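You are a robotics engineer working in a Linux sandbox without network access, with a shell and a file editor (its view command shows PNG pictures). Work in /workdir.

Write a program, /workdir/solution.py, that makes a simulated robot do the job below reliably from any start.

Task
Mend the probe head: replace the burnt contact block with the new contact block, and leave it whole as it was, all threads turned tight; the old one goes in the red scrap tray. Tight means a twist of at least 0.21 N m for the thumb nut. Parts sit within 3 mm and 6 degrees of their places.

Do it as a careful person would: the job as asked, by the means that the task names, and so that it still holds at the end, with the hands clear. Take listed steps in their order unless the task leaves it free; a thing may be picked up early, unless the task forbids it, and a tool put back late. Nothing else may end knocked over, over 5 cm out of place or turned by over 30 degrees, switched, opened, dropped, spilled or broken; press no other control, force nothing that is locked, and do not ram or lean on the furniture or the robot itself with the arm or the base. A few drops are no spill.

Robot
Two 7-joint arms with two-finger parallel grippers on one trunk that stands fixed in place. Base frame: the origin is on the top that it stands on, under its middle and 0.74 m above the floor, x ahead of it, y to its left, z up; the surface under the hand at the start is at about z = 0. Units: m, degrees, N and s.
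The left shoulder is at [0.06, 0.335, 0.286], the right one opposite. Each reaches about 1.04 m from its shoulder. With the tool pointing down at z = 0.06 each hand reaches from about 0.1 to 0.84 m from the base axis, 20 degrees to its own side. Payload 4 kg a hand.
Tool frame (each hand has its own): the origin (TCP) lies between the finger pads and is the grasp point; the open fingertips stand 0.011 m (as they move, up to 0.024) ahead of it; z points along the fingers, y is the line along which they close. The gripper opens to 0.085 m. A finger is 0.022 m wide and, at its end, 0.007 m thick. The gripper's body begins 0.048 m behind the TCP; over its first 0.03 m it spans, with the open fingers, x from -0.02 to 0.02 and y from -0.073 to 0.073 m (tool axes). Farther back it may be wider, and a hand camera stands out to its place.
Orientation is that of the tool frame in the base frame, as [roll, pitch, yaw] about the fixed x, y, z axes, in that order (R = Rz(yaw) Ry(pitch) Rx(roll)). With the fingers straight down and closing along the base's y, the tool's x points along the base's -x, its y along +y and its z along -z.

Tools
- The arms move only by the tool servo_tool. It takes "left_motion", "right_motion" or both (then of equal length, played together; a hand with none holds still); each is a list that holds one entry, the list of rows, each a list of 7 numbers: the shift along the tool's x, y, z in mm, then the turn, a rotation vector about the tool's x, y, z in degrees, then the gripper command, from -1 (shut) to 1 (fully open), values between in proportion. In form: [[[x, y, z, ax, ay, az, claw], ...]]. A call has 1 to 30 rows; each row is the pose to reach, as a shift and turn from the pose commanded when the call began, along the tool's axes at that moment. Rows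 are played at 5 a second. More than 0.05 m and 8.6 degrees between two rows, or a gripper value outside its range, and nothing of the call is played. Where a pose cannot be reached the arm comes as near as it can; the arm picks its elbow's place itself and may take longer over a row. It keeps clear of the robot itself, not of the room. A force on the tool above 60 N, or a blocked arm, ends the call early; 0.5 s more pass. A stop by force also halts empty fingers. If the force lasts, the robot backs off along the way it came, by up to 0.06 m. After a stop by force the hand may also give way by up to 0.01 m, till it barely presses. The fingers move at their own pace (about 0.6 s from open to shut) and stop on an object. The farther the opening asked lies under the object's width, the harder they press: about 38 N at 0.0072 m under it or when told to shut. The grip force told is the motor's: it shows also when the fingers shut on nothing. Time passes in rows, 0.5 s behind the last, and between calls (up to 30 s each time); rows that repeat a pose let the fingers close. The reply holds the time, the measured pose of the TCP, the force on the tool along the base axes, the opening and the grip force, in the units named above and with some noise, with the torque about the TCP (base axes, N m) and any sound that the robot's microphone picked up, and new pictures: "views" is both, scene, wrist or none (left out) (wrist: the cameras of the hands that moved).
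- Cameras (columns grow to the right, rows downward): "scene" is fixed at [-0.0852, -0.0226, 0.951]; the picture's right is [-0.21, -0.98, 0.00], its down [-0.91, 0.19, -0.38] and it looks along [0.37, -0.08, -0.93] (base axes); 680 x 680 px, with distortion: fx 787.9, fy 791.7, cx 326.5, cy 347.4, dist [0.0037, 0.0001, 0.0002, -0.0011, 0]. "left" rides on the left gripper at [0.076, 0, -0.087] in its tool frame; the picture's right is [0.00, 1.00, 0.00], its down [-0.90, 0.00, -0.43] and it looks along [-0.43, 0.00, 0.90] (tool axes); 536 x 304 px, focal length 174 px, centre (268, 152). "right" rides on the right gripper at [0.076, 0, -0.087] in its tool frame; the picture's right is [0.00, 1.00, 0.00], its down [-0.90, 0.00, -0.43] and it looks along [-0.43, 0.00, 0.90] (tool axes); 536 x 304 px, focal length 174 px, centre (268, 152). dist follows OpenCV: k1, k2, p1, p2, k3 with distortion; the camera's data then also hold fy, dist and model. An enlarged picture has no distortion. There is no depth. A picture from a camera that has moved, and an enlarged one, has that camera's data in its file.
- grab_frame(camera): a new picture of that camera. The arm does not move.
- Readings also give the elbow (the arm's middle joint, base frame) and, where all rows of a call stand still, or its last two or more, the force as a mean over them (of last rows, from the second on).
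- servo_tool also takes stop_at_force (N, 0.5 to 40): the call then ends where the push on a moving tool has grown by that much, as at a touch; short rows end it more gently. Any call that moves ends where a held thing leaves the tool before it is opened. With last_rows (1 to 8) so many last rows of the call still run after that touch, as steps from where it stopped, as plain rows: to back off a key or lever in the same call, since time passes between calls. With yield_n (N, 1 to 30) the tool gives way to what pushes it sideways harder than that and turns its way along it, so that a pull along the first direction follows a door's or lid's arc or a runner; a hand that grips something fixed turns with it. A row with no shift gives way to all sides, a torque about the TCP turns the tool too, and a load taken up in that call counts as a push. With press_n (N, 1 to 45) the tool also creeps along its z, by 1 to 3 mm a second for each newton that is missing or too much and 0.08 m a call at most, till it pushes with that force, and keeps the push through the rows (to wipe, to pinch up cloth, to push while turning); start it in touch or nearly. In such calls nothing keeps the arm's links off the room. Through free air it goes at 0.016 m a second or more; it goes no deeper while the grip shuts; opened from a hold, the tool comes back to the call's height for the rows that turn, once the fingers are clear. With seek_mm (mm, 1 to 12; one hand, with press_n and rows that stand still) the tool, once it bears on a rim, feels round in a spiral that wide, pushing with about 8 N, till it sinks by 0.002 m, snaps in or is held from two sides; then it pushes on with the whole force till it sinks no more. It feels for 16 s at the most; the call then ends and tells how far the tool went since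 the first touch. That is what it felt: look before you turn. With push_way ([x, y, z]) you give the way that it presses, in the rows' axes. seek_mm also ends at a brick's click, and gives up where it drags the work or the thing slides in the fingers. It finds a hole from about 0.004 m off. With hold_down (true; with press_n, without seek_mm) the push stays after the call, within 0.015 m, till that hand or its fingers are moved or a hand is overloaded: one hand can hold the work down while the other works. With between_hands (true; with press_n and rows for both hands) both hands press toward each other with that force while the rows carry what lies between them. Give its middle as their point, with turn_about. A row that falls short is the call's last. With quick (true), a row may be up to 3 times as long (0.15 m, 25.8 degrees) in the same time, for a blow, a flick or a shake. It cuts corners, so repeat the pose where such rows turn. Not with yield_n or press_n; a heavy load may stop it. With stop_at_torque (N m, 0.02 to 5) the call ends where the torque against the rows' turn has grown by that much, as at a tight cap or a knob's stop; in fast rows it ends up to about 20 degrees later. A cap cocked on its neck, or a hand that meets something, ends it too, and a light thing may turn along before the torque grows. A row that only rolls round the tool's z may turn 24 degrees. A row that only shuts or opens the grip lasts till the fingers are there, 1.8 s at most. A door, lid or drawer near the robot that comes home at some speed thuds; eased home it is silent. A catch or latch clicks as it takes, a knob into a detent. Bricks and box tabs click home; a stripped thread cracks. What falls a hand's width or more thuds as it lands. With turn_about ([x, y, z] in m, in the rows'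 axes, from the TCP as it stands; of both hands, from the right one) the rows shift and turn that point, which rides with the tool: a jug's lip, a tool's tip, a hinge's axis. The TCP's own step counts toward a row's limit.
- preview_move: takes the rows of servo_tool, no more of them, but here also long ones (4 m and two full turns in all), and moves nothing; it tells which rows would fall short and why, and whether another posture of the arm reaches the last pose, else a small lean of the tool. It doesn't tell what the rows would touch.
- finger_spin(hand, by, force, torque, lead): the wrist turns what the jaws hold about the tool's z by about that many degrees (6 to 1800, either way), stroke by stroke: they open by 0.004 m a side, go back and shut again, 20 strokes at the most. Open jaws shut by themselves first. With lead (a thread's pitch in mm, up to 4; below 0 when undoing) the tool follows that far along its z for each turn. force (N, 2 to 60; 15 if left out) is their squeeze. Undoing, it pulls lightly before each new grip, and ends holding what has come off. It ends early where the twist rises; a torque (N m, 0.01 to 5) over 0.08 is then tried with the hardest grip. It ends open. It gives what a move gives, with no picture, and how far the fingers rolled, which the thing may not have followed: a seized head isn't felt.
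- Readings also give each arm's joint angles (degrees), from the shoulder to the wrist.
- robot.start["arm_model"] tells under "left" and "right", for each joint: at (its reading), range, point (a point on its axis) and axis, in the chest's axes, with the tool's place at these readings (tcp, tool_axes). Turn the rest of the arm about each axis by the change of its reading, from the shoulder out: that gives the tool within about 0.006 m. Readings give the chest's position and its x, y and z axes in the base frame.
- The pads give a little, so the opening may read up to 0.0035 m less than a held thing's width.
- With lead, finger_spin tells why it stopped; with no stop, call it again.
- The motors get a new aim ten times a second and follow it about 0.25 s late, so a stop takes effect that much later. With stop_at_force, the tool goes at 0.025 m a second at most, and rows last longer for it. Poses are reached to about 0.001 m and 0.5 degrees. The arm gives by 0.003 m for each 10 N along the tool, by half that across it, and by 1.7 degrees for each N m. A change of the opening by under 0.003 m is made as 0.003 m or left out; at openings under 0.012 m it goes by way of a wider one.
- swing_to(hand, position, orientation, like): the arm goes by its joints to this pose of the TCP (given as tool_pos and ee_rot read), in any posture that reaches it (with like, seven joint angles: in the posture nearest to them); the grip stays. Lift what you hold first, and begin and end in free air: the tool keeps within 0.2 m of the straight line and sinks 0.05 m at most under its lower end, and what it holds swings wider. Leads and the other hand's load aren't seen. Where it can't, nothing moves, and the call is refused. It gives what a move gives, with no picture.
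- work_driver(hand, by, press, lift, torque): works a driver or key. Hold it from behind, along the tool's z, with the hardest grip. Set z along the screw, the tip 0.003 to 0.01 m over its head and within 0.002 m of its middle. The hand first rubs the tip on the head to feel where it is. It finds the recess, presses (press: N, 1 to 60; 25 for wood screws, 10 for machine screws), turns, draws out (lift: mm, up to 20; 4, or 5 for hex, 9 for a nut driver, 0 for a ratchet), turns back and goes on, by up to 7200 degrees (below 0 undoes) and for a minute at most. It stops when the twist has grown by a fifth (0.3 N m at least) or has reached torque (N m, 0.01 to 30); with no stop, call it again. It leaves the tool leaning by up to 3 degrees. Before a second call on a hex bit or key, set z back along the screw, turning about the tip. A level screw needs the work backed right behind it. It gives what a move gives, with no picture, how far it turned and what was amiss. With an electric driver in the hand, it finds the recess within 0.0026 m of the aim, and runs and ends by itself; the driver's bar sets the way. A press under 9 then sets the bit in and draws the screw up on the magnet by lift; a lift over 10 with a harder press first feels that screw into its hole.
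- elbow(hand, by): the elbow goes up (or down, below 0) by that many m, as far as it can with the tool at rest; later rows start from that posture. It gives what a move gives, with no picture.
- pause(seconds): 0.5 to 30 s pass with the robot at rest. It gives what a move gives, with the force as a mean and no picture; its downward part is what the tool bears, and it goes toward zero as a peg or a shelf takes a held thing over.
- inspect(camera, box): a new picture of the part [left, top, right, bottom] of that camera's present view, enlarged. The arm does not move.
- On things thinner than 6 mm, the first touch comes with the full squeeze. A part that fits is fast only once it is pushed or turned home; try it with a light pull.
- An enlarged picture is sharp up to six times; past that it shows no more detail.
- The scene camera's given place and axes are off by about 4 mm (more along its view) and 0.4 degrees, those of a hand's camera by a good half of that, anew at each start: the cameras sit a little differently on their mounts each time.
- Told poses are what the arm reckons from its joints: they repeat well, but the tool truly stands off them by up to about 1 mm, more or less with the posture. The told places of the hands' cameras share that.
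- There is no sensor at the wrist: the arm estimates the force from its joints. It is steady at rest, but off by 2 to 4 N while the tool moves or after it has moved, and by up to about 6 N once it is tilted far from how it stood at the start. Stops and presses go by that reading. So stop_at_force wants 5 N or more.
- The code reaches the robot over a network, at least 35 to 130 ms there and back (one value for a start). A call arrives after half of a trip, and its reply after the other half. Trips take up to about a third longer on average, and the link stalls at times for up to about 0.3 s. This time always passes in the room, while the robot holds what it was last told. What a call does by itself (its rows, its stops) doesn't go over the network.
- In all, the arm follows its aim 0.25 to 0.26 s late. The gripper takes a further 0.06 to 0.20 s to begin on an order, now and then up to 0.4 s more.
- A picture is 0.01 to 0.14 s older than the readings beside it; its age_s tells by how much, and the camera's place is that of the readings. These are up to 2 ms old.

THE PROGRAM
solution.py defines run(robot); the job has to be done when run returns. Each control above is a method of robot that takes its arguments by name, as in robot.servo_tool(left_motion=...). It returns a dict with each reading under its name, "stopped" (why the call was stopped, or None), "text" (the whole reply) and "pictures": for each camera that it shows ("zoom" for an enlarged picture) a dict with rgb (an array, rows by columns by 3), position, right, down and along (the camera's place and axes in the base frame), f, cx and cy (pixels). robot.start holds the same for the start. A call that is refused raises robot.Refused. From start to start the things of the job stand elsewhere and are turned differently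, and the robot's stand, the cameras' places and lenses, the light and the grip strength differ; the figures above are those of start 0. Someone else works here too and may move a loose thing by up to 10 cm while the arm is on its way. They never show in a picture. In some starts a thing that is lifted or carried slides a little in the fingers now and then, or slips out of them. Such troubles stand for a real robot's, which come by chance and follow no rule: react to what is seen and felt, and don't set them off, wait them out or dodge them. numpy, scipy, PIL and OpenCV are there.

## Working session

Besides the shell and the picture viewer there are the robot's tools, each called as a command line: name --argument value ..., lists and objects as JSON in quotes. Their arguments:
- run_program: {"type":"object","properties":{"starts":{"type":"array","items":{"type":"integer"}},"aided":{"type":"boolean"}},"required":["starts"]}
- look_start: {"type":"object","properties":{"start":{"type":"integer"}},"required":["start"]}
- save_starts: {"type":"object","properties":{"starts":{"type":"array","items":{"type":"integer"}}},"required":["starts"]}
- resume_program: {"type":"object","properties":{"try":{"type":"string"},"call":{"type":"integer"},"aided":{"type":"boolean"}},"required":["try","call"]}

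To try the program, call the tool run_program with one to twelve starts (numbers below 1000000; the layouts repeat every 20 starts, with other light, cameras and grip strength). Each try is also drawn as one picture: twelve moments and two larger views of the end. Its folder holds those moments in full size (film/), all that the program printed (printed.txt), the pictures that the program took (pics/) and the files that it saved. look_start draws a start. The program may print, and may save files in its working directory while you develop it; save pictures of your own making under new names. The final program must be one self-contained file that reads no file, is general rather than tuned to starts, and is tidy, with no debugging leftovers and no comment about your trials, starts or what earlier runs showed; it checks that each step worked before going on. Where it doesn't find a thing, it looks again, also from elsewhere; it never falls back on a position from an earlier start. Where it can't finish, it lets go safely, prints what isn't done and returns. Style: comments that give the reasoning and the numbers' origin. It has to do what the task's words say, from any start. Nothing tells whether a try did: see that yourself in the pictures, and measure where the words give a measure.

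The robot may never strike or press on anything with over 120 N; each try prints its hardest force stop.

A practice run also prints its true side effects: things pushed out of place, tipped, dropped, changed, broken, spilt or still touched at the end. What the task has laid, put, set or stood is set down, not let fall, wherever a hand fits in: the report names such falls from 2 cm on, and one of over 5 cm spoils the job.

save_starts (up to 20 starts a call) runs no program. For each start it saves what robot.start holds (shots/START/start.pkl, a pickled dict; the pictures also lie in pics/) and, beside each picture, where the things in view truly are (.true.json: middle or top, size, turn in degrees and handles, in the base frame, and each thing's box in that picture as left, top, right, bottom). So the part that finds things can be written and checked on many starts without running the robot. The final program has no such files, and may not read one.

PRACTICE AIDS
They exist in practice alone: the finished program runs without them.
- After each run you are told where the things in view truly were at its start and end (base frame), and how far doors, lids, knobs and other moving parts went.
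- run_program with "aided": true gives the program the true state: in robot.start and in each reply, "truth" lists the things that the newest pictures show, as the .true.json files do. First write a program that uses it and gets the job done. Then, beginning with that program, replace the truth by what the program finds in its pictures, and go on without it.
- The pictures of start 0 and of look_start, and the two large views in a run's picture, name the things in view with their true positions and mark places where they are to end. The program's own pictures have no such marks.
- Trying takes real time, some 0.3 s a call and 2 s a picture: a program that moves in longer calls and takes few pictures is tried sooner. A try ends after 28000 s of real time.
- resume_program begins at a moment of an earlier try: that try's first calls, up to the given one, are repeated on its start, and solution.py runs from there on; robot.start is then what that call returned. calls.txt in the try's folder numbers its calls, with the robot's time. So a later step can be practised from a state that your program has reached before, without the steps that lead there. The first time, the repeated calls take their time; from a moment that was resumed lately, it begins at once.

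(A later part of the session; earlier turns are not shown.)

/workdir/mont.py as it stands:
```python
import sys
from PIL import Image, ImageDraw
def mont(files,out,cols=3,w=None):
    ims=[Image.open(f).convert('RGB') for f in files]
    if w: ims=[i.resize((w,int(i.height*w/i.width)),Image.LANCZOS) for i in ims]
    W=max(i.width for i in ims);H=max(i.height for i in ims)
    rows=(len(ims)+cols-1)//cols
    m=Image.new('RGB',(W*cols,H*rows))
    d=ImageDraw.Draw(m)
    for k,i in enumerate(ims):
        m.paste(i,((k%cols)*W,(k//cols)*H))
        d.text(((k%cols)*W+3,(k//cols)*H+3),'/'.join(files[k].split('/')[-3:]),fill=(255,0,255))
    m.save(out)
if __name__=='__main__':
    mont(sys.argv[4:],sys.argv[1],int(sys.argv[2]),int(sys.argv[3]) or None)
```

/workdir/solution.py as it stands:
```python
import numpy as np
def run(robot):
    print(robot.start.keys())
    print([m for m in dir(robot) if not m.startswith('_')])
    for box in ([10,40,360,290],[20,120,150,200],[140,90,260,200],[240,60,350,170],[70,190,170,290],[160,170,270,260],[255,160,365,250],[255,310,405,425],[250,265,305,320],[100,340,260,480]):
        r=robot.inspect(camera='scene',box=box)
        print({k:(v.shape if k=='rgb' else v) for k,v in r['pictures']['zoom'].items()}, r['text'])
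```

View /tmp/a.png

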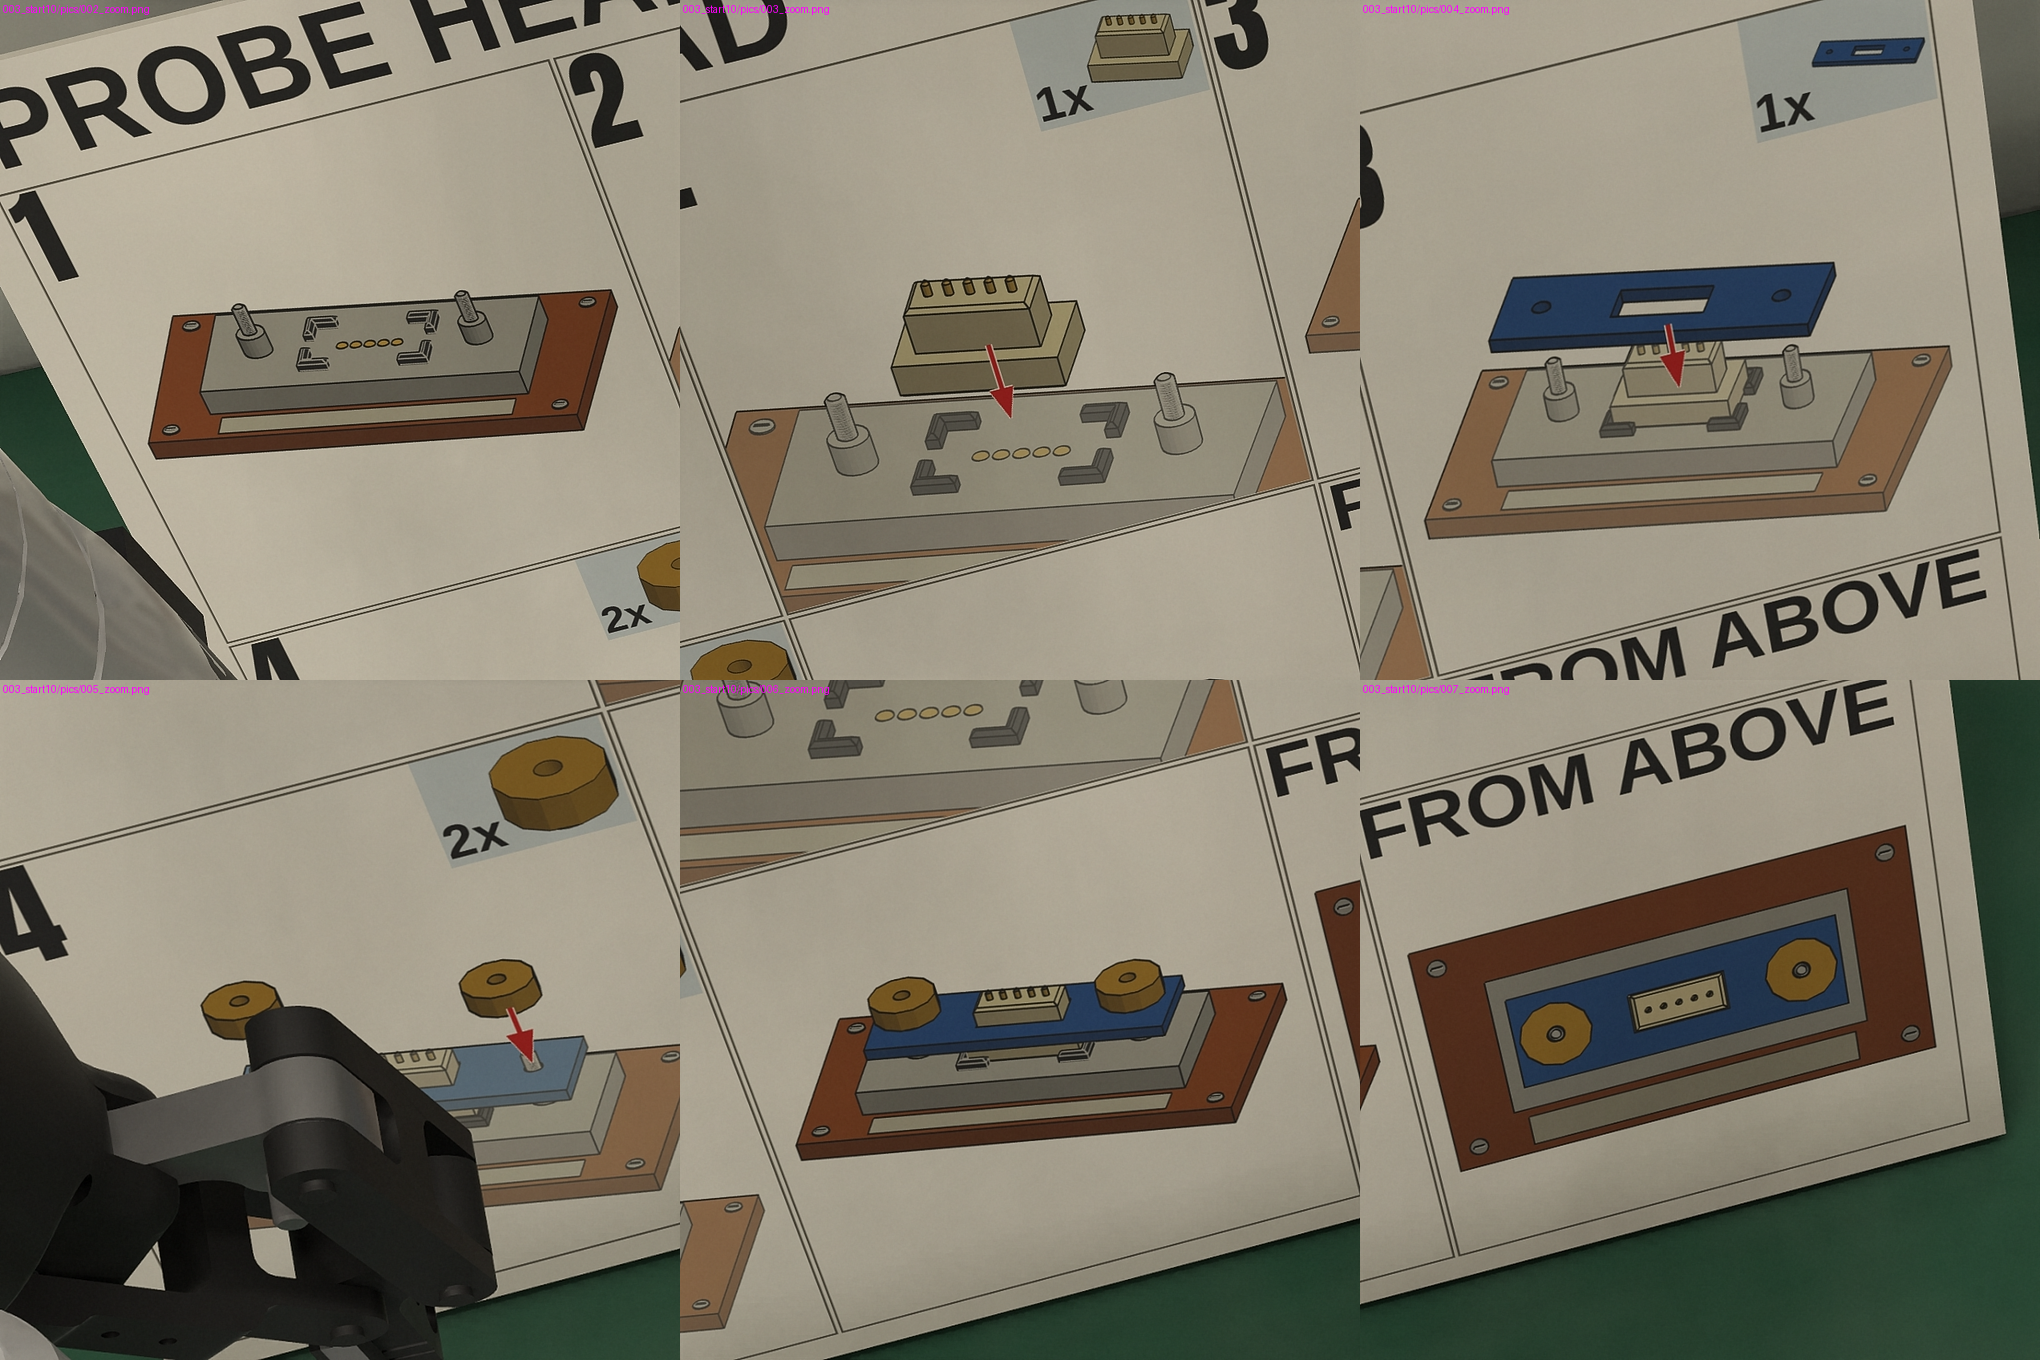

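View /tmp/b.png

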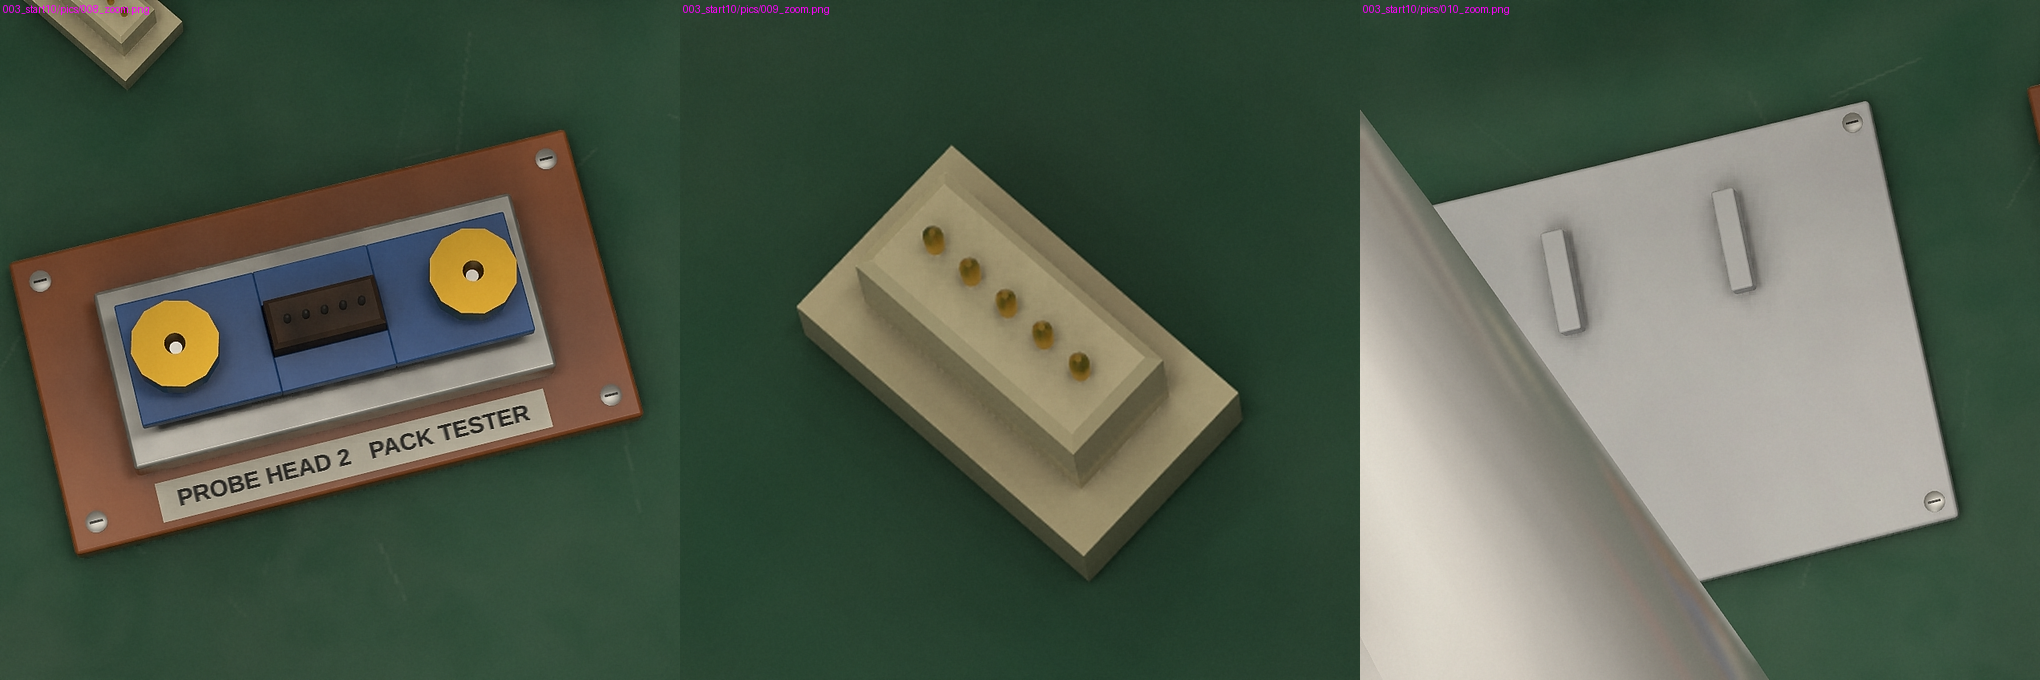

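```bash
mkdir -p /workdir/dev; cd /workdir/dev; cat > lib0.py <<'E'
import numpy as np, pickle, time
from scipy.spatial.transform import Rotation as Rot
def down(yaw, tilt=0):
    # tool x points along base angle yaw
    c,s=np.cos(np.radians(yaw)),np.sin(np.radians(yaw))
    return np.array([[c,s,0],[s,-c,0],[0,0,-1.]])@Rot.from_euler('y',tilt,degrees=True).as_matrix()
LOG=[]
class Arm:
    def __init__(s,robot,side):
        s.r=robot;s.side=side;s.claw=1;s.take(robot.start)
    def take(s,r):
        s.last=r
        s.p=np.array(r[s.side+'_tool_pos']);s.R=Rot.from_euler('xyz',r[s.side+'_ee_rot'],degrees=True).as_matrix()
        s.f=np.array(r[s.side+'_contact_force']);s.gap=r[s.side+'_finger_gap'];s.q=r[s.side+'_joint angles']
        return r
    def show(s,tag=''):
        r=s.last
        print(tag,'t',r['clock'],'p',s.p,'rot',r[s.side+'_ee_rot'],'f',s.f,'m',r[s.side+'_moment'],'gap',s.gap,r[s.side+'_finger_force'],'q',s.q,'stop',r['stopped'])
        ex=[l for l in r['text'].split('\n') if not l.startswith(('left_','right_','chest','clock'))]
        if ex: print('    ',ex)
    def rows(s,rows,**k):
        return s.take(s.r.servo_tool(**{s.side+'_motion':[[list(map(float,x)) for x in rows]]},**k))
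    def move(s,p,R=None,gap=None,step=0.03,astep=8,hold=1,**k):
        if gap is not None: s.claw=float(np.clip(gap/0.085*2-1,-1,1))
        R=s.R if R is None else R
        while True:
            d=s.R.T@(np.array(p)-s.p);w=Rot.from_matrix(s.R.T@R).as_rotvec(degrees=True)
            n=max(1,int(np.ceil(max(np.linalg.norm(d)/step,np.linalg.norm(w)/astep))))
            rows=[[*(d*1000*i/n),*(w*i/n),s.claw] for i in range(1,n+1)]
            rows+= [rows[-1]]*hold
            r=s.rows(rows[:30],**k)
            if n<=30 or r['stopped']: return r
    def grip(s,gap,n=3):
        s.claw=float(np.clip(gap/0.085*2-1,-1,1))
        return s.rows([[0,0,0,0,0,0,s.claw]]*n)
    def zoom(s,P,half=45,cam=None):
        c=s.p+s.R@np.array([0.076,0,-0.087]);d=s.R.T@(np.array(P)-c)
        z=d@[-0.43,0,0.903];u=268+174*d[1]/z;v=152+174*(d@[-0.903,0,-0.43])/z
        h=half*304/536
        return s.take(s.r.inspect(camera=s.side,box=[int(u-half),int(v-h),int(u+half),int(v+h)]))
def truth(r,name): return [t for t in r['truth'] if t['name']==name and 'centre' in t]
E
cat > e1.py <<'E'
def run(robot):
    print(robot.start['truth'])
    T=robot.start
    a=Arm(robot,'right'); b=Arm(robot,'left')
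    pl=truth(T,'clamp plate')[0]; c=np.array(pl['centre']); yaw=pl['yaw']
    b.move([0.3,0.55,0.38]); b.show('park')
    a.move([c[0],c[1],0.32],down(yaw-90)); a.show('over')
    a.move([c[0],c[1],0.12],views='both'); a.show('low')
    print(a.last.keys())
    r=a.zoom(c,90); print(r.keys(), r['pictures']['zoom']['rgb'].shape, r['text'])
    a.zoom(c,45)
    n=np.array(truth(T,'thumb nut')[0]['centre'])
    a.move([n[0],n[1],0.10],gap=0.042); a.show()
    a.move([n[0],n[1],0.068],step=0.01,views='both'); a.show('at nut')
    a.zoom(n,45)
    a.grip(0); a.show('grip')
    a.zoom(n,45)
    for i in range(3):
        r=a.take(robot.finger_spin(hand='right',by=-720,force=30,lead=-1.0)); a.show('spin')
        r=a.zoom(n,45)
        print(truth(r,'thumb nut'))
E
cat lib0.py e1.py > ../solution.py
```

```text
(no output)
```

run_program --starts '[3]' --aided true

```text
start 3: the program crashed; ended at 8 s after 4 calls; force stops 0; side effects: none; picture: runs/004_start3/film.png
truly, at the start (base frame, m): new contact block middle [0.224, 0.091, 0.017], turned -147.0 degrees; clamp plate middle [0.359, 0.133, 0.039], turned -97.0 degrees; thumb nut middle [0.365, 0.181, 0.05], turned -97.0 degrees; thumb nut middle [0.353, 0.085, 0.05], turned -97.0 degrees; burnt contact block middle [0.359, 0.133, 0.04], turned -97.0 degrees; red scrap tray top [0.435, -0.176, 0.004], turned -120.0 degrees; leaflet middle [0.588, 0.197, 0.133], turned -88.0 degrees; red scrap tray middle [0.435, -0.176, 0.015], turned -120.0 degrees
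truly, at the end (base frame, m): new contact block middle [0.224, 0.091, 0.017], turned -147.0 degrees; clamp plate middle [0.359, 0.133, 0.039], turned -97.0 degrees; thumb nut middle [0.365, 0.181, 0.05], turned -97.0 degrees; thumb nut middle [0.353, 0.085, 0.05], turned -97.0 degrees; burnt contact block middle [0.359, 0.133, 0.04], turned -97.0 degrees; red scrap tray top [0.435, -0.176, 0.004], turned -120.0 degrees; leaflet middle [0.588, 0.197, 0.133], turned -88.0 degrees; red scrap tray middle [0.435, -0.176, 0.015], turned -120.0 degrees
, 'centre': [0.359, 0.133, 0.04], 'size': [0.048, 0.028, 0.033], 'yaw': -97.0, 'tilt': 0, 'foot_top_z': [0.024, 0.057]}, {'name': 'red scrap tray', 'top': [0.435, -0.176, 0.004], 'size': [0.124, 0.094], 'yaw': -120.0}, {'name': 'leaflet', 'centre': [0.588, 0.197, 0.133], 'size': [0.42, 0.193, 0.265], 'yaw': -88.0, 'tilt': 0, 'foot_top_z': [0.0, 0.265]}, {'name': 'red scrap tray', 'centre': [0.435, -0.176, 0.015], 'size': [0.14, 0.11, 0.03], 'yaw': -120.0, 'tilt': 0, 'foot_top_z': [0.0, 0.03]}]
park t 3.0 p [0.2999 0.5498 0.3803] rot [180.0, 0.2, -179.9] f [-0.5  1.8 -0.5] m [-0.37, -0.12, -0.12] gap 0.0852 0.1 q [-100.3, 40.5, -112.1, 90.1, 38.3, 103.8, 173.0] stop None
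     ["left joints allow a turn about the tool's z of: [10.0, -360.0]"]
over t 5.4 p [0.3588 0.1328 0.3201] rot [-179.9, 0.1, 173.1] f [0.6 1.2 1.9] m [-0.04, -0.16, -0.1] gap 0.0852 0.0 q [45.3, 36.5, -25.9, 55.9, 15.2, 90.4, 106.6] stop None
     ["right joints allow a turn about the tool's z of: [310.0, -80.0]"]
low t 7.5 p [0.3588 0.1328 0.1198] rot [-179.9, 0.0, 173.1] f [-1.9 -0.5  0.3] m [0.11, -0.54, -0.09] gap 0.0852 0.1 q [44.7, 44.9, -22.7, 78.8, 18.5, 59.9, 102.4] stop None
     ["right joints allow a turn about the tool's z of: [330.0, -100.0]"]
dict_keys(['stopped', 'text', 'clock', 'left_tool_pos', 'left_ee_rot', 'left_contact_force', 'left_moment', 'left_finger_gap', 'left_finger_force', 'left_joint angles', 'left_elbow', 'right_tool_pos', 'right_ee_rot', 'right_contact_force', 'right_moment', 'right_finger_gap', 'right_finger_force', 'right_joint angles', 'right_elbow', "right joints allow a turn about the tool's z of", 'chest position', 'chest axes', 'truth', 'pictures'])
Traceback (most recent call last):
  File "solution.py", line 51, in run
    r=a.zoom(c,90); print(r.keys(), r['pictures']['zoom']['rgb'].shape, r['text'])
  File "solution.py", line 40, in zoom
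    return s.take(s.r.inspect(camera=s.side,box=[int(u-half),int(v-h),int(u+half),int(v+h)]))
           ~~~~~~^^^^^^^^^^^^^^^^^^^^^^^^^^^^^^^^^^^^^^^^^^^^^^^^^^^^^^^^^^^^^^^^^^^^^^^^^^^^
  File "solution.py", line 13, in take
    s.p=np.array(r[s.side+'_tool_pos']);s.R=Rot.from_euler('xyz',r[s.side+'_ee_rot'],degrees=True).as_matrix()
                 ~^^^^^^^^^^^^^^^^^^^^
KeyError: 'right_tool_pos'
```

```bash
cd /workdir/dev; sed -i 's/return s.take(s.r.inspect(camera=s.side,box=\(.*\)))$/return s.r.inspect(camera=s.side,box=\1)/' lib0.py; sed -i "s/('left_','right_','chest','clock')/('left_','right_','chest','clock','left joints','right joints')/" lib0.py; sed -i "/print(robot.start\['truth'\])/d; /print(a.last.keys())/d" e1.py; cat lib0.py e1.py > ../solution.py; grep -n inspect lib0.py
```

```text
40:        return s.r.inspect(camera=s.side,box=[int(u-half),int(v-h),int(u+half),int(v+h)])
```

run_program --starts '[3]' --aided true

```text
start 3: the program ran to its end; ended at 225 s after 16 calls; force stops 0; side effects: none; picture: runs/005_start3/film.png
truly, at the start (base frame, m): new contact block middle [0.224, 0.091, 0.017], turned -147.0 degrees; clamp plate middle [0.359, 0.133, 0.039], turned -97.0 degrees; thumb nut middle [0.365, 0.181, 0.05], turned -97.0 degrees; thumb nut middle [0.353, 0.085, 0.05], turned -97.0 degrees; burnt contact block middle [0.359, 0.133, 0.04], turned -97.0 degrees; red scrap tray top [0.435, -0.176, 0.004], turned -120.0 degrees; leaflet middle [0.588, 0.197, 0.133], turned -88.0 degrees; red scrap tray middle [0.435, -0.176, 0.015], turned -120.0 degrees
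truly, at the end (base frame, m): new contact block middle [0.224, 0.091, 0.017], turned -147.0 degrees; clamp plate middle [0.358, 0.133, 0.039], turned -97.0 degrees; thumb nut middle [0.365, 0.181, 0.056], turned -95.0 degrees; thumb nut middle [0.353, 0.085, 0.05], turned -97.0 degrees; burnt contact block middle [0.359, 0.133, 0.041], turned -97.0 degrees; red scrap tray top [0.435, -0.176, 0.004], turned -120.0 degrees; leaflet middle [0.588, 0.197, 0.133], turned -88.0 degrees; red scrap tray middle [0.435, -0.176, 0.015], turned -120.0 degrees
179.9, 0.1, 173.1] f [0.6 1.2 1.9] m [-0.04, -0.16, -0.1] gap 0.0852 0.0 q [45.3, 36.5, -25.9, 55.9, 15.2, 90.4, 106.6] stop None
low t 7.5 p [0.3588 0.1328 0.1198] rot [-179.9, 0.0, 173.1] f [-1.9 -0.5  0.3] m [0.11, -0.54, -0.09] gap 0.0852 0.1 q [44.7, 44.9, -22.7, 78.8, 18.5, 59.9, 102.4] stop None
dict_keys(['stopped', 'text', '2.98 times; it has an f, cx and cy of its own', 'truth', 'pictures']) (304, 536, 3) 2.98 times; it has an f, cx and cy of its own
 t 9.0 p [0.3655 0.1819 0.1004] rot [179.9, 0.1, 173.1] f [-0.5 -0.3  0.4] m [-0.16, -0.27, 0.03] gap 0.042 0.0 q [48.6, 51.5, -22.0, 68.7, 19.3, 63.1, 101.5] stop None
at nut t 10.6 p [0.3648 0.1807 0.0683] rot [179.9, 0.1, 173.1] f [-2.1 -0.9  0.4] m [0.14, -0.62, 0.09] gap 0.0416 0.0 q [48.6, 53.7, -21.5, 70.6, 20.2, 59.1, 100.7] stop None
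grip t 12.3 p [0.3652 0.1809 0.0688] rot [180.0, 0.1, 173.0] f [-3.2 -1.6  2.2] m [0.17, -0.73, 0.04] gap 0.028 37.0 q [48.7, 53.8, -21.5, 70.4, 20.2, 59.4, 100.7] stop None
spin t 82.0 p [0.3661 0.181  0.0706] rot [-178.9, 0.0, 172.8] f [-0.7 -1.2  0.6] m [0.2, -0.36, 0.13] gap 0.0416 0.0 q [45.0, 56.3, -30.5, 68.3, 28.6, 63.7, 95.6] stop None
     ['fingers rolled: -720.0', 'strokes: 5']
[{'name': 'thumb nut', 'centre': [0.365, 0.181, 0.052], 'size': [0.028, 0.028, 0.016], 'yaw': -98.0, 'tilt': 0, 'foot_top_z': [0.044, 0.06]}, {'name': 'thumb nut', 'centre': [0.353, 0.085, 0.05], 'size': [0.028, 0.028, 0.016], 'yaw': -97.0, 'tilt': 0, 'foot_top_z': [0.042, 0.058]}]
spin t 153.3 p [0.3653 0.1811 0.0715] rot [-178.8, 0.7, 173.1] f [-0.4 -0.8  0. ] m [-0.04, -0.12, -0.08] gap 0.0416 0.1 q [44.7, 56.5, -32.2, 68.6, 30.8, 64.1, 94.1] stop None
     ['fingers rolled: -720.0', 'strokes: 5']
[{'name': 'thumb nut', 'centre': [0.365, 0.181, 0.054], 'size': [0.028, 0.028, 0.016], 'yaw': -97.0, 'tilt': 0, 'foot_top_z': [0.046, 0.062]}, {'name': 'thumb nut', 'centre': [0.353, 0.085, 0.05], 'size': [0.028, 0.028, 0.016], 'yaw': -97.0, 'tilt': 0, 'foot_top_z': [0.042, 0.058]}]
spin t 224.7 p [0.365  0.1809 0.0731] rot [-179.4, 1.2, 173.5] f [-0.3  0.4  0.8] m [-0.37, -0.05, -0.01] gap 0.0416 0.1 q [44.4, 55.9, -32.8, 69.8, 31.7, 63.1, 93.6] stop None
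     ['fingers rolled: -720.0', 'strokes: 5']
[{'name': 'thumb nut', 'centre': [0.365, 0.181, 0.056], 'size': [0.028, 0.028, 0.016], 'yaw': -95.0, 'tilt': 0, 'foot_top_z': [0.048, 0.064]}, {'name': 'thumb nut', 'centre': [0.353, 0.085, 0.05], 'size': [0.028, 0.028, 0.016], 'yaw': -97.0, 'tilt': 0, 'foot_top_z': [0.042, 0.058]}]
```

```bash
cd /workdir; ls runs runs/005_start3/pics; cat runs/005_start3/calls.txt; python3 mont.py /tmp/a.png 3 0 $(ls runs/005_start3/pics/*.png | grep -v scene | tail -n +3)
```

```text
runs:
003_start10
004_start3
005_start3

runs/005_start3/pics:
000_left.json
000_left.png
000_right.json
000_right.png
000_scene.json
000_scene.png
004_right.json
004_right.png
004_scene.json
004_scene.png
005_zoom.json
005_zoom.png
006_zoom.json
006_zoom.png
008_right.json
008_right.png
008_scene.json
008_scene.png
009_zoom.json
009_zoom.png
011_zoom.json
011_zoom.png
014_zoom.json
014_zoom.png
017_zoom.json
017_zoom.png
020_zoom.json
020_zoom.png
1 3.0 s servo_tool
2 5.4 s servo_tool
3 7.5 s servo_tool
4 7.7 s inspect
5 7.8 s inspect
6 9.0 s servo_tool
7 10.6 s servo_tool
8 10.7 s inspect
9 12.3 s servo_tool
10 12.3 s inspect
11 82.0 s finger_spin
12 82.1 s inspect
13 153.3 s finger_spin
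14 153.4 s inspect
15 224.7 s finger_spin
16 224.8 s inspect
```

View /tmp/a.png

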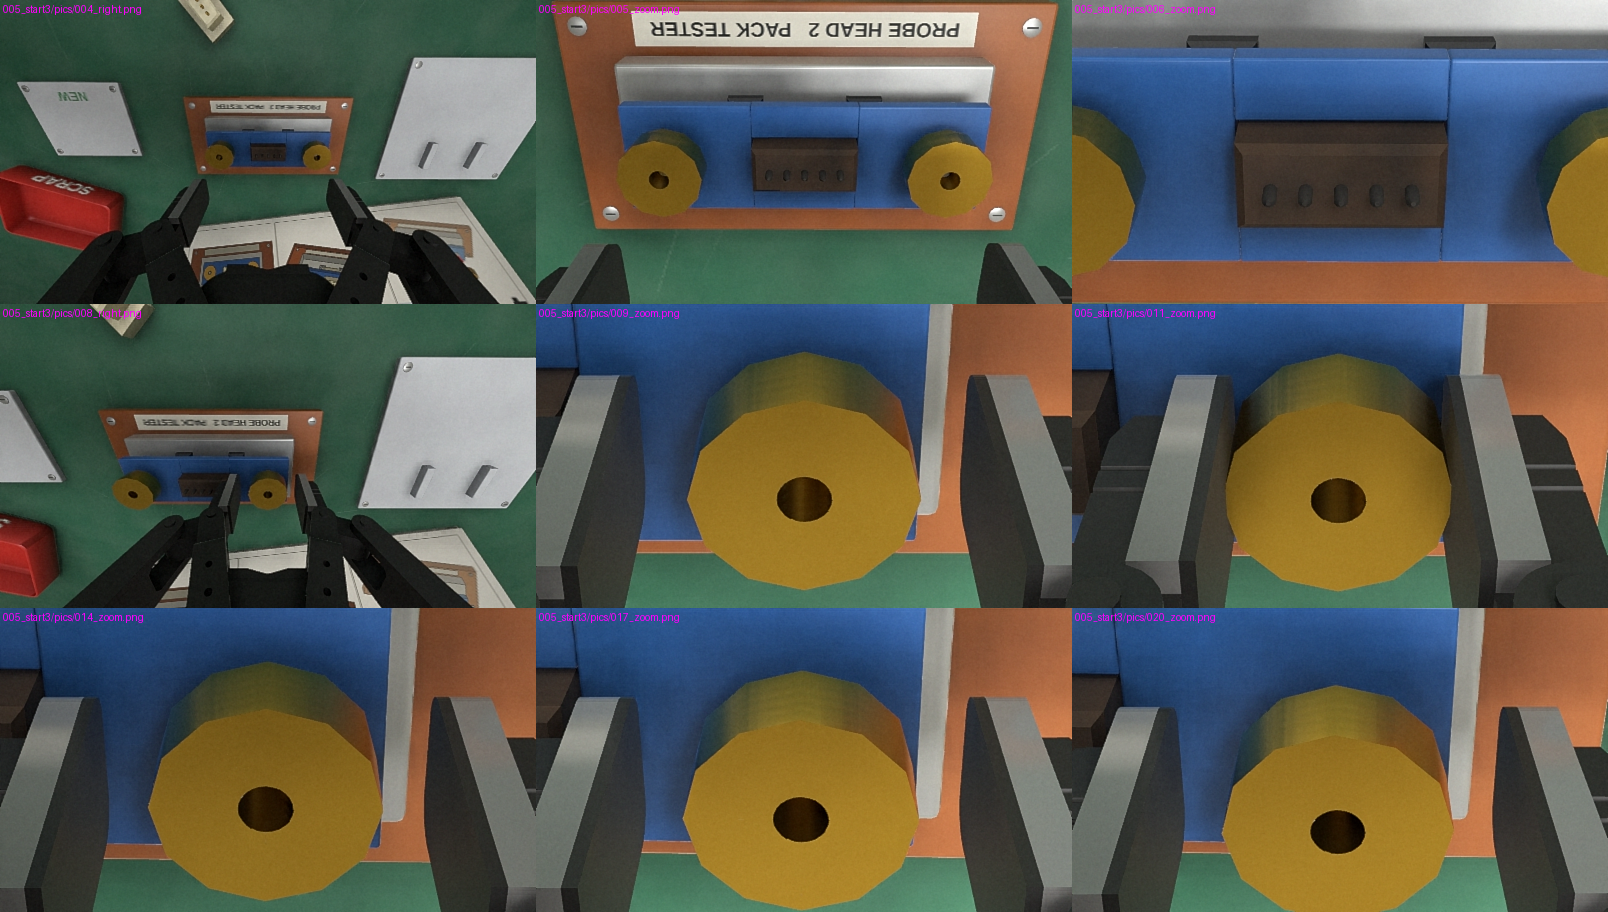

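```bash
cd /workdir/dev; cat > e2.py <<'E'
def run(robot):
    a=Arm(robot,'right'); a.claw=0
    n=np.array([0.365,0.181,0.056])
    a.move([0.365,0.181,0.0735],down(173),gap=0.042); a.show()
    for i in range(3):
        r=a.take(robot.finger_spin(hand='right',by=-720,force=30,lead=-1.0)); a.show('spin')
        r=a.zoom(n,45)
        print(truth(r,'thumb nut')[0])
        if a.gap<0.032: break
    a.claw=-1
    a.move(a.p+[0,0,0.02],step=0.005,views='both'); a.show('up')
    r=a.zoom(n,45); print(truth(r,'thumb nut'))
E
cat lib0.py e2.py > ../solution.py
```

```text
(no output)
```

resume_program --try "005_start3" --call 15 --aided true

```text
start 3: the program ran to its end; ended at 248 s after 5 calls; force stops 0; side effects: probe nut0 is still touched; picture: runs/006_start3/film.png
truly, at the start (base frame, m): new contact block middle [0.224, 0.091, 0.017], turned -147.0 degrees; clamp plate middle [0.359, 0.133, 0.039], turned -97.0 degrees; thumb nut middle [0.365, 0.181, 0.05], turned -97.0 degrees; thumb nut middle [0.353, 0.085, 0.05], turned -97.0 degrees; burnt contact block middle [0.359, 0.133, 0.04], turned -97.0 degrees; red scrap tray top [0.435, -0.176, 0.004], turned -120.0 degrees; leaflet middle [0.588, 0.197, 0.133], turned -88.0 degrees; red scrap tray middle [0.435, -0.176, 0.015], turned -120.0 degrees
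truly, at the end (base frame, m): new contact block middle [0.224, 0.091, 0.017], turned -147.0 degrees; clamp plate middle [0.358, 0.133, 0.039], turned -97.0 degrees; thumb nut middle [0.365, 0.18, 0.082], turned 157.0 degrees; thumb nut middle [0.353, 0.085, 0.05], turned -97.0 degrees; burnt contact block middle [0.359, 0.133, 0.041], turned -97.0 degrees; red scrap tray top [0.435, -0.176, 0.004], turned -120.0 degrees; leaflet middle [0.588, 0.197, 0.133], turned -88.0 degrees; red scrap tray middle [0.435, -0.176, 0.015], turned -120.0 degrees
 t 225.7 p [0.3651 0.1811 0.074 ] rot [-180.0, 0.0, 172.9] f [-1.2 -0.5  0.3] m [0.01, -0.26, 0.03] gap 0.0416 0.1 q [43.5, 56.0, -33.4, 69.7, 30.9, 62.9, 94.0] stop None
spin t 246.2 p [0.3657 0.1811 0.0789] rot [180.0, 0.1, -117.0] f [-0.5  1.   0.5] m [-0.29, -0.23, 0.03] gap 0.028 37.3 q [37.8, 60.3, -48.4, 69.1, 44.2, 68.7, 156.6] stop it has come off its thread and is still held
     ['fingers rolled: -250.0', 'strokes: 2', 'stopped: it has come off its thread and is still held']
{'name': 'thumb nut', 'centre': [0.365, 0.181, 0.061], 'size': [0.028, 0.028, 0.016], 'yaw': 157.0, 'tilt': 0, 'foot_top_z': [0.053, 0.069]}
up t 248.1 p [0.3655 0.1807 0.0995] rot [180.0, 0.1, -117.0] f [-1.9  0.  -0.2] m [-0.02, -0.53, 0.06] gap 0.028 37.1 q [37.7, 58.8, -49.1, 68.2, 43.2, 70.8, 157.4] stop None
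[{'name': 'thumb nut', 'centre': [0.365, 0.18, 0.082], 'size': [0.028, 0.028, 0.016], 'yaw': 157.0, 'tilt': 0, 'foot_top_z': [0.073, 0.09]}, {'name': 'thumb nut', 'centre': [0.353, 0.085, 0.05], 'size': [0.028, 0.028, 0.016], 'yaw': -97.0, 'tilt': 0, 'foot_top_z': [0.042, 0.058]}]
```

```bash
cd /workdir; cat runs/006_start3/calls.txt | tail -8; ls runs/006_start3/pics; python3 mont.py /tmp/a.png 2 0 $(ls runs/006_start3/pics/*.png | grep -v scene | tail -n 3)
```

```text
13 153.3 s finger_spin
14 153.4 s inspect
15 224.7 s finger_spin
16 225.7 s servo_tool
17 246.2 s finger_spin
18 246.3 s inspect
19 248.1 s servo_tool
20 248.2 s inspect
025_zoom.json
025_zoom.png
026_right.json
026_right.png
026_scene.json
026_scene.png
027_zoom.json
027_zoom.png
```

View /tmp/a.png

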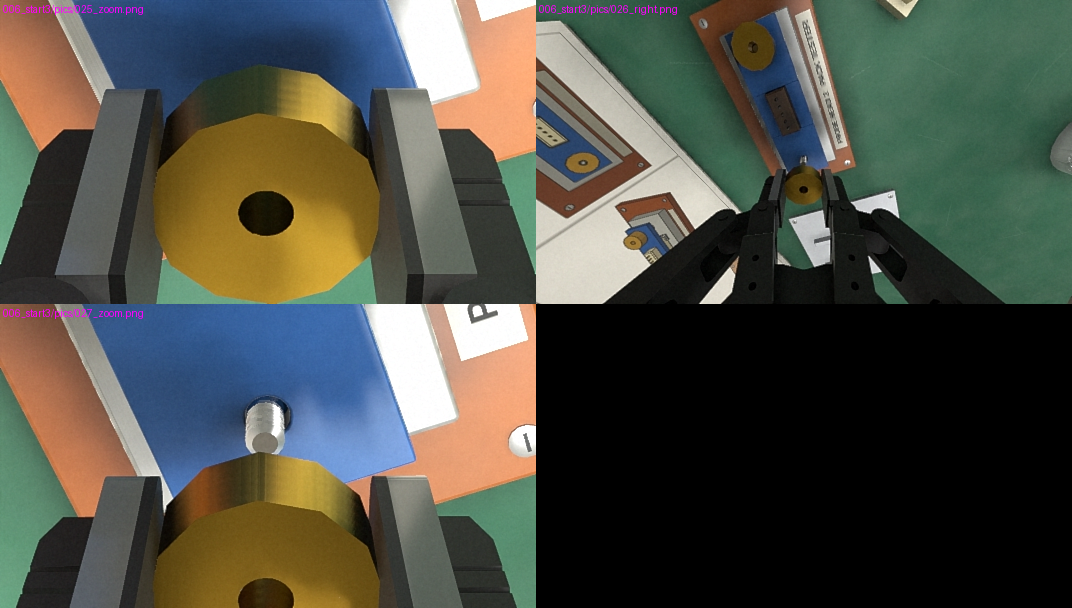

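```bash
cd /workdir/dev; cat >> lib0.py <<'E'
def lookat(a,P,yaw,tilt,dist=0.16,halves=(45,),gap=None):
    R=down(yaw,tilt); cam=np.array(P)-R@np.array([-0.43,0,0.903])*dist
    a.move(cam-R@np.array([0.076,0,-0.087]),R,gap=gap,hold=2); a.show('look')
    return [a.zoom(P,h) for h in halves]
E
cat > e3.py <<'E'
def run(robot):
    a=Arm(robot,'right'); a.claw=-1
    c=np.array([0.359,0.133,0.039]); u=np.array([np.cos(np.radians(-97)),np.sin(np.radians(-97)),0]); v=np.array([-u[1],u[0],0])
    a.move(a.p+[0,0,0.01])
    P=c+u*0.05+v*0.09
    a.move([P[0],P[1],0.11],down(173)); a.move([P[0],P[1],0.032]); a.show()
    r=a.move([P[0],P[1],0.02],step=0.001,stop_at_force=6); a.show('down')
    a.grip(0.045); a.move([P[0],P[1],0.12]); 
    n=c+u*0.048
    a.move([n[0],n[1],0.10]);a.move([n[0],n[1],0.068],step=0.01); a.show('at nut')
    # own strokes
    def turn(deg,dz,**k):
        m=int(np.ceil(abs(deg)/22)); a.rows([[0,0,dz*i/m,0,0,deg*i/m,a.claw] for i in range(1,m+1)],**k)
    turn(150,0); a.show('wound')
    for i in range(9):
        a.grip(0); a.show('grip')
        turn(-300,-300/360); a.show('turned')
        p=a.p.copy()
        a.rows([[0,0,-0.5*j,0,0,0,-1] for j in range(1,9)]+[[0,0,-4,0,0,0,-1]]*2,stop_at_force=8); a.show('pull')
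        r=a.zoom(n,45); print([t['centre']+[t['yaw']] for t in truth(r,'thumb nut')])
        if not a.last['stopped'] and a.p[2]-p[2]>0.0035 and a.f[2]>-4: break
        a.move(p); a.grip(0.04); turn(300,0)
    a.move(a.p+[0,0,0.03],step=0.005)
    P2=c+u*0.0+v*0.09
    a.move([P2[0],P2[1],0.11],down(173)); a.move([P2[0],P2[1],0.032]); a.show()
    r=a.move([P2[0],P2[1],0.02],step=0.001,stop_at_force=6); a.show('down')
    a.grip(0.045); a.move([P2[0],P2[1],0.12],views='both')
E
cat lib0.py e3.py > ../solution.py
```

```text
(no output)
```

resume_program --try "006_start3" --call 19 --aided true

```text
start 3: the program ran to its end; ended at 420 s after 75 calls; force stops 0; side effects: none; picture: runs/007_start3/film.png
truly, at the start (base frame, m): new contact block middle [0.224, 0.091, 0.017], turned -147.0 degrees; clamp plate middle [0.359, 0.133, 0.039], turned -97.0 degrees; thumb nut middle [0.365, 0.181, 0.05], turned -97.0 degrees; thumb nut middle [0.353, 0.085, 0.05], turned -97.0 degrees; burnt contact block middle [0.359, 0.133, 0.04], turned -97.0 degrees; red scrap tray top [0.435, -0.176, 0.004], turned -120.0 degrees; leaflet middle [0.588, 0.197, 0.133], turned -88.0 degrees; red scrap tray middle [0.435, -0.176, 0.015], turned -120.0 degrees
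truly, at the end (base frame, m): new contact block middle [0.224, 0.091, 0.017], turned -147.0 degrees; clamp plate middle [0.36, 0.133, 0.039], turned -97.0 degrees; thumb nut middle [0.44, 0.073, 0.008], turned 87.0 degrees; thumb nut middle [0.448, 0.122, 0.008], turned -58.0 degrees; burnt contact block middle [0.359, 0.133, 0.041], turned -97.0 degrees; red scrap tray top [0.435, -0.176, 0.004], turned -120.0 degrees; leaflet middle [0.588, 0.197, 0.133], turned -88.0 degrees; red scrap tray middle [0.435, -0.176, 0.015], turned -120.0 degrees
0], [0.353, 0.085, 0.055, -126.0]]
grip t 366.3 p [0.3527 0.0854 0.079 ] rot [-179.8, 0.2, -14.5] f [-2.3 -1.9  2. ] m [-0.2, -0.28, -0.24] gap 0.026 37.0 q [88.4, 54.6, 61.6, 93.1, -52.4, 65.3, -27.5] stop None
turned t 371.0 p [0.3532 0.0862 0.0795] rot [180.0, 0.6, -74.3] f [-5.8 -3.8 -2.1] m [-0.34, -0.1, 0.19] gap 0.026 36.8 q [19.5, 87.4, -103.2, 90.3, 87.4, 102.6, 175.4] stop None
pull t 373.6 p [0.3532 0.0862 0.0796] rot [180.0, 0.7, -74.3] f [-4.1 -1.3 -9.3] m [-0.26, -0.11, 0.2] gap 0.026 36.5 q [19.6, 87.9, -103.9, 90.3, 87.8, 103.2, 175.4] stop None
[[0.44, 0.073, 0.008, 87.0], [0.353, 0.085, 0.055, 173.0]]
grip t 383.3 p [0.3529 0.0856 0.0836] rot [-179.8, 0.0, -14.3] f [-1.3 -3.4  0.6] m [-0.05, -0.16, -0.16] gap 0.0276 36.6 q [85.9, 51.0, 55.3, 92.9, -46.7, 61.6, -31.4] stop None
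turned t 388.1 p [0.3535 0.0857 0.085 ] rot [-179.6, 0.5, -74.3] f [-1.3 -1.  -0.8] m [0.08, -0.16, 0.14] gap 0.0276 36.8 q [19.7, 87.1, -103.9, 90.3, 87.4, 103.4, 175.2] stop None
pull t 390.6 p [0.3537 0.0863 0.0883] rot [-179.5, 0.4, -74.4] f [ 0.1 -1.1  0.4] m [0.23, -0.07, -0.19] gap 0.0276 36.9 q [19.9, 87.1, -104.5, 90.0, 87.6, 104.2, 175.0] stop None
[[0.44, 0.073, 0.008, 87.0], [0.353, 0.086, 0.061, 114.0]]
grip t 400.7 p [0.3539 0.0855 0.0849] rot [-179.4, -0.2, -14.3] f [ 2.  -0.7  0. ] m [-0.19, -0.11, -0.09] gap 0.0276 36.6 q [89.4, 54.8, 63.7, 93.4, -53.5, 66.2, -26.4] stop None
turned t 405.4 p [0.3535 0.0855 0.0853] rot [-179.7, 0.4, -74.3] f [ 0.  -0.1 -1.5] m [-0.06, -0.24, -0.05] gap 0.0276 37.1 q [19.5, 86.4, -103.0, 90.2, 86.6, 102.6, 175.3] stop None
pull t 407.9 p [0.3526 0.0858 0.09  ] rot [-179.7, 0.4, -74.4] f [-0.8  1.3 -0.7] m [-0.18, -0.22, -0.33] gap 0.0276 36.5 q [19.7, 86.4, -103.8, 90.0, 86.6, 103.4, 175.1] stop None
[[0.44, 0.073, 0.008, 87.0], [0.352, 0.086, 0.061, 54.0]]
 t 415.2 p [0.4477 0.1223 0.0363] rot [-179.8, -0.1, 173.4] f [-2.4 -1.9 10. ] m [-0.04, 0.12, 0.17] gap 0.0276 37.2 q [21.0, 83.1, -86.9, 70.0, 82.4, 89.7, 82.6] stop None
down t 416.8 p [0.4483 0.1222 0.0363] rot [-179.9, 0.0, 173.4] f [0.1 0.3 2.9] m [0.01, 0.13, 0.1] gap 0.0276 36.5 q [20.9, 83.0, -86.7, 70.0, 82.2, 89.4, 82.7] stop stopped in row 5 (right hand): the force on the tool changed by as much as was asked; the commanded pose now lies on the row's line, as far along as the tool got
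     ["stopped in row 5 (right hand): the force on the tool changed by as much as was asked; the commanded pose now lies on the row's line, as far along as the tool got"]
```

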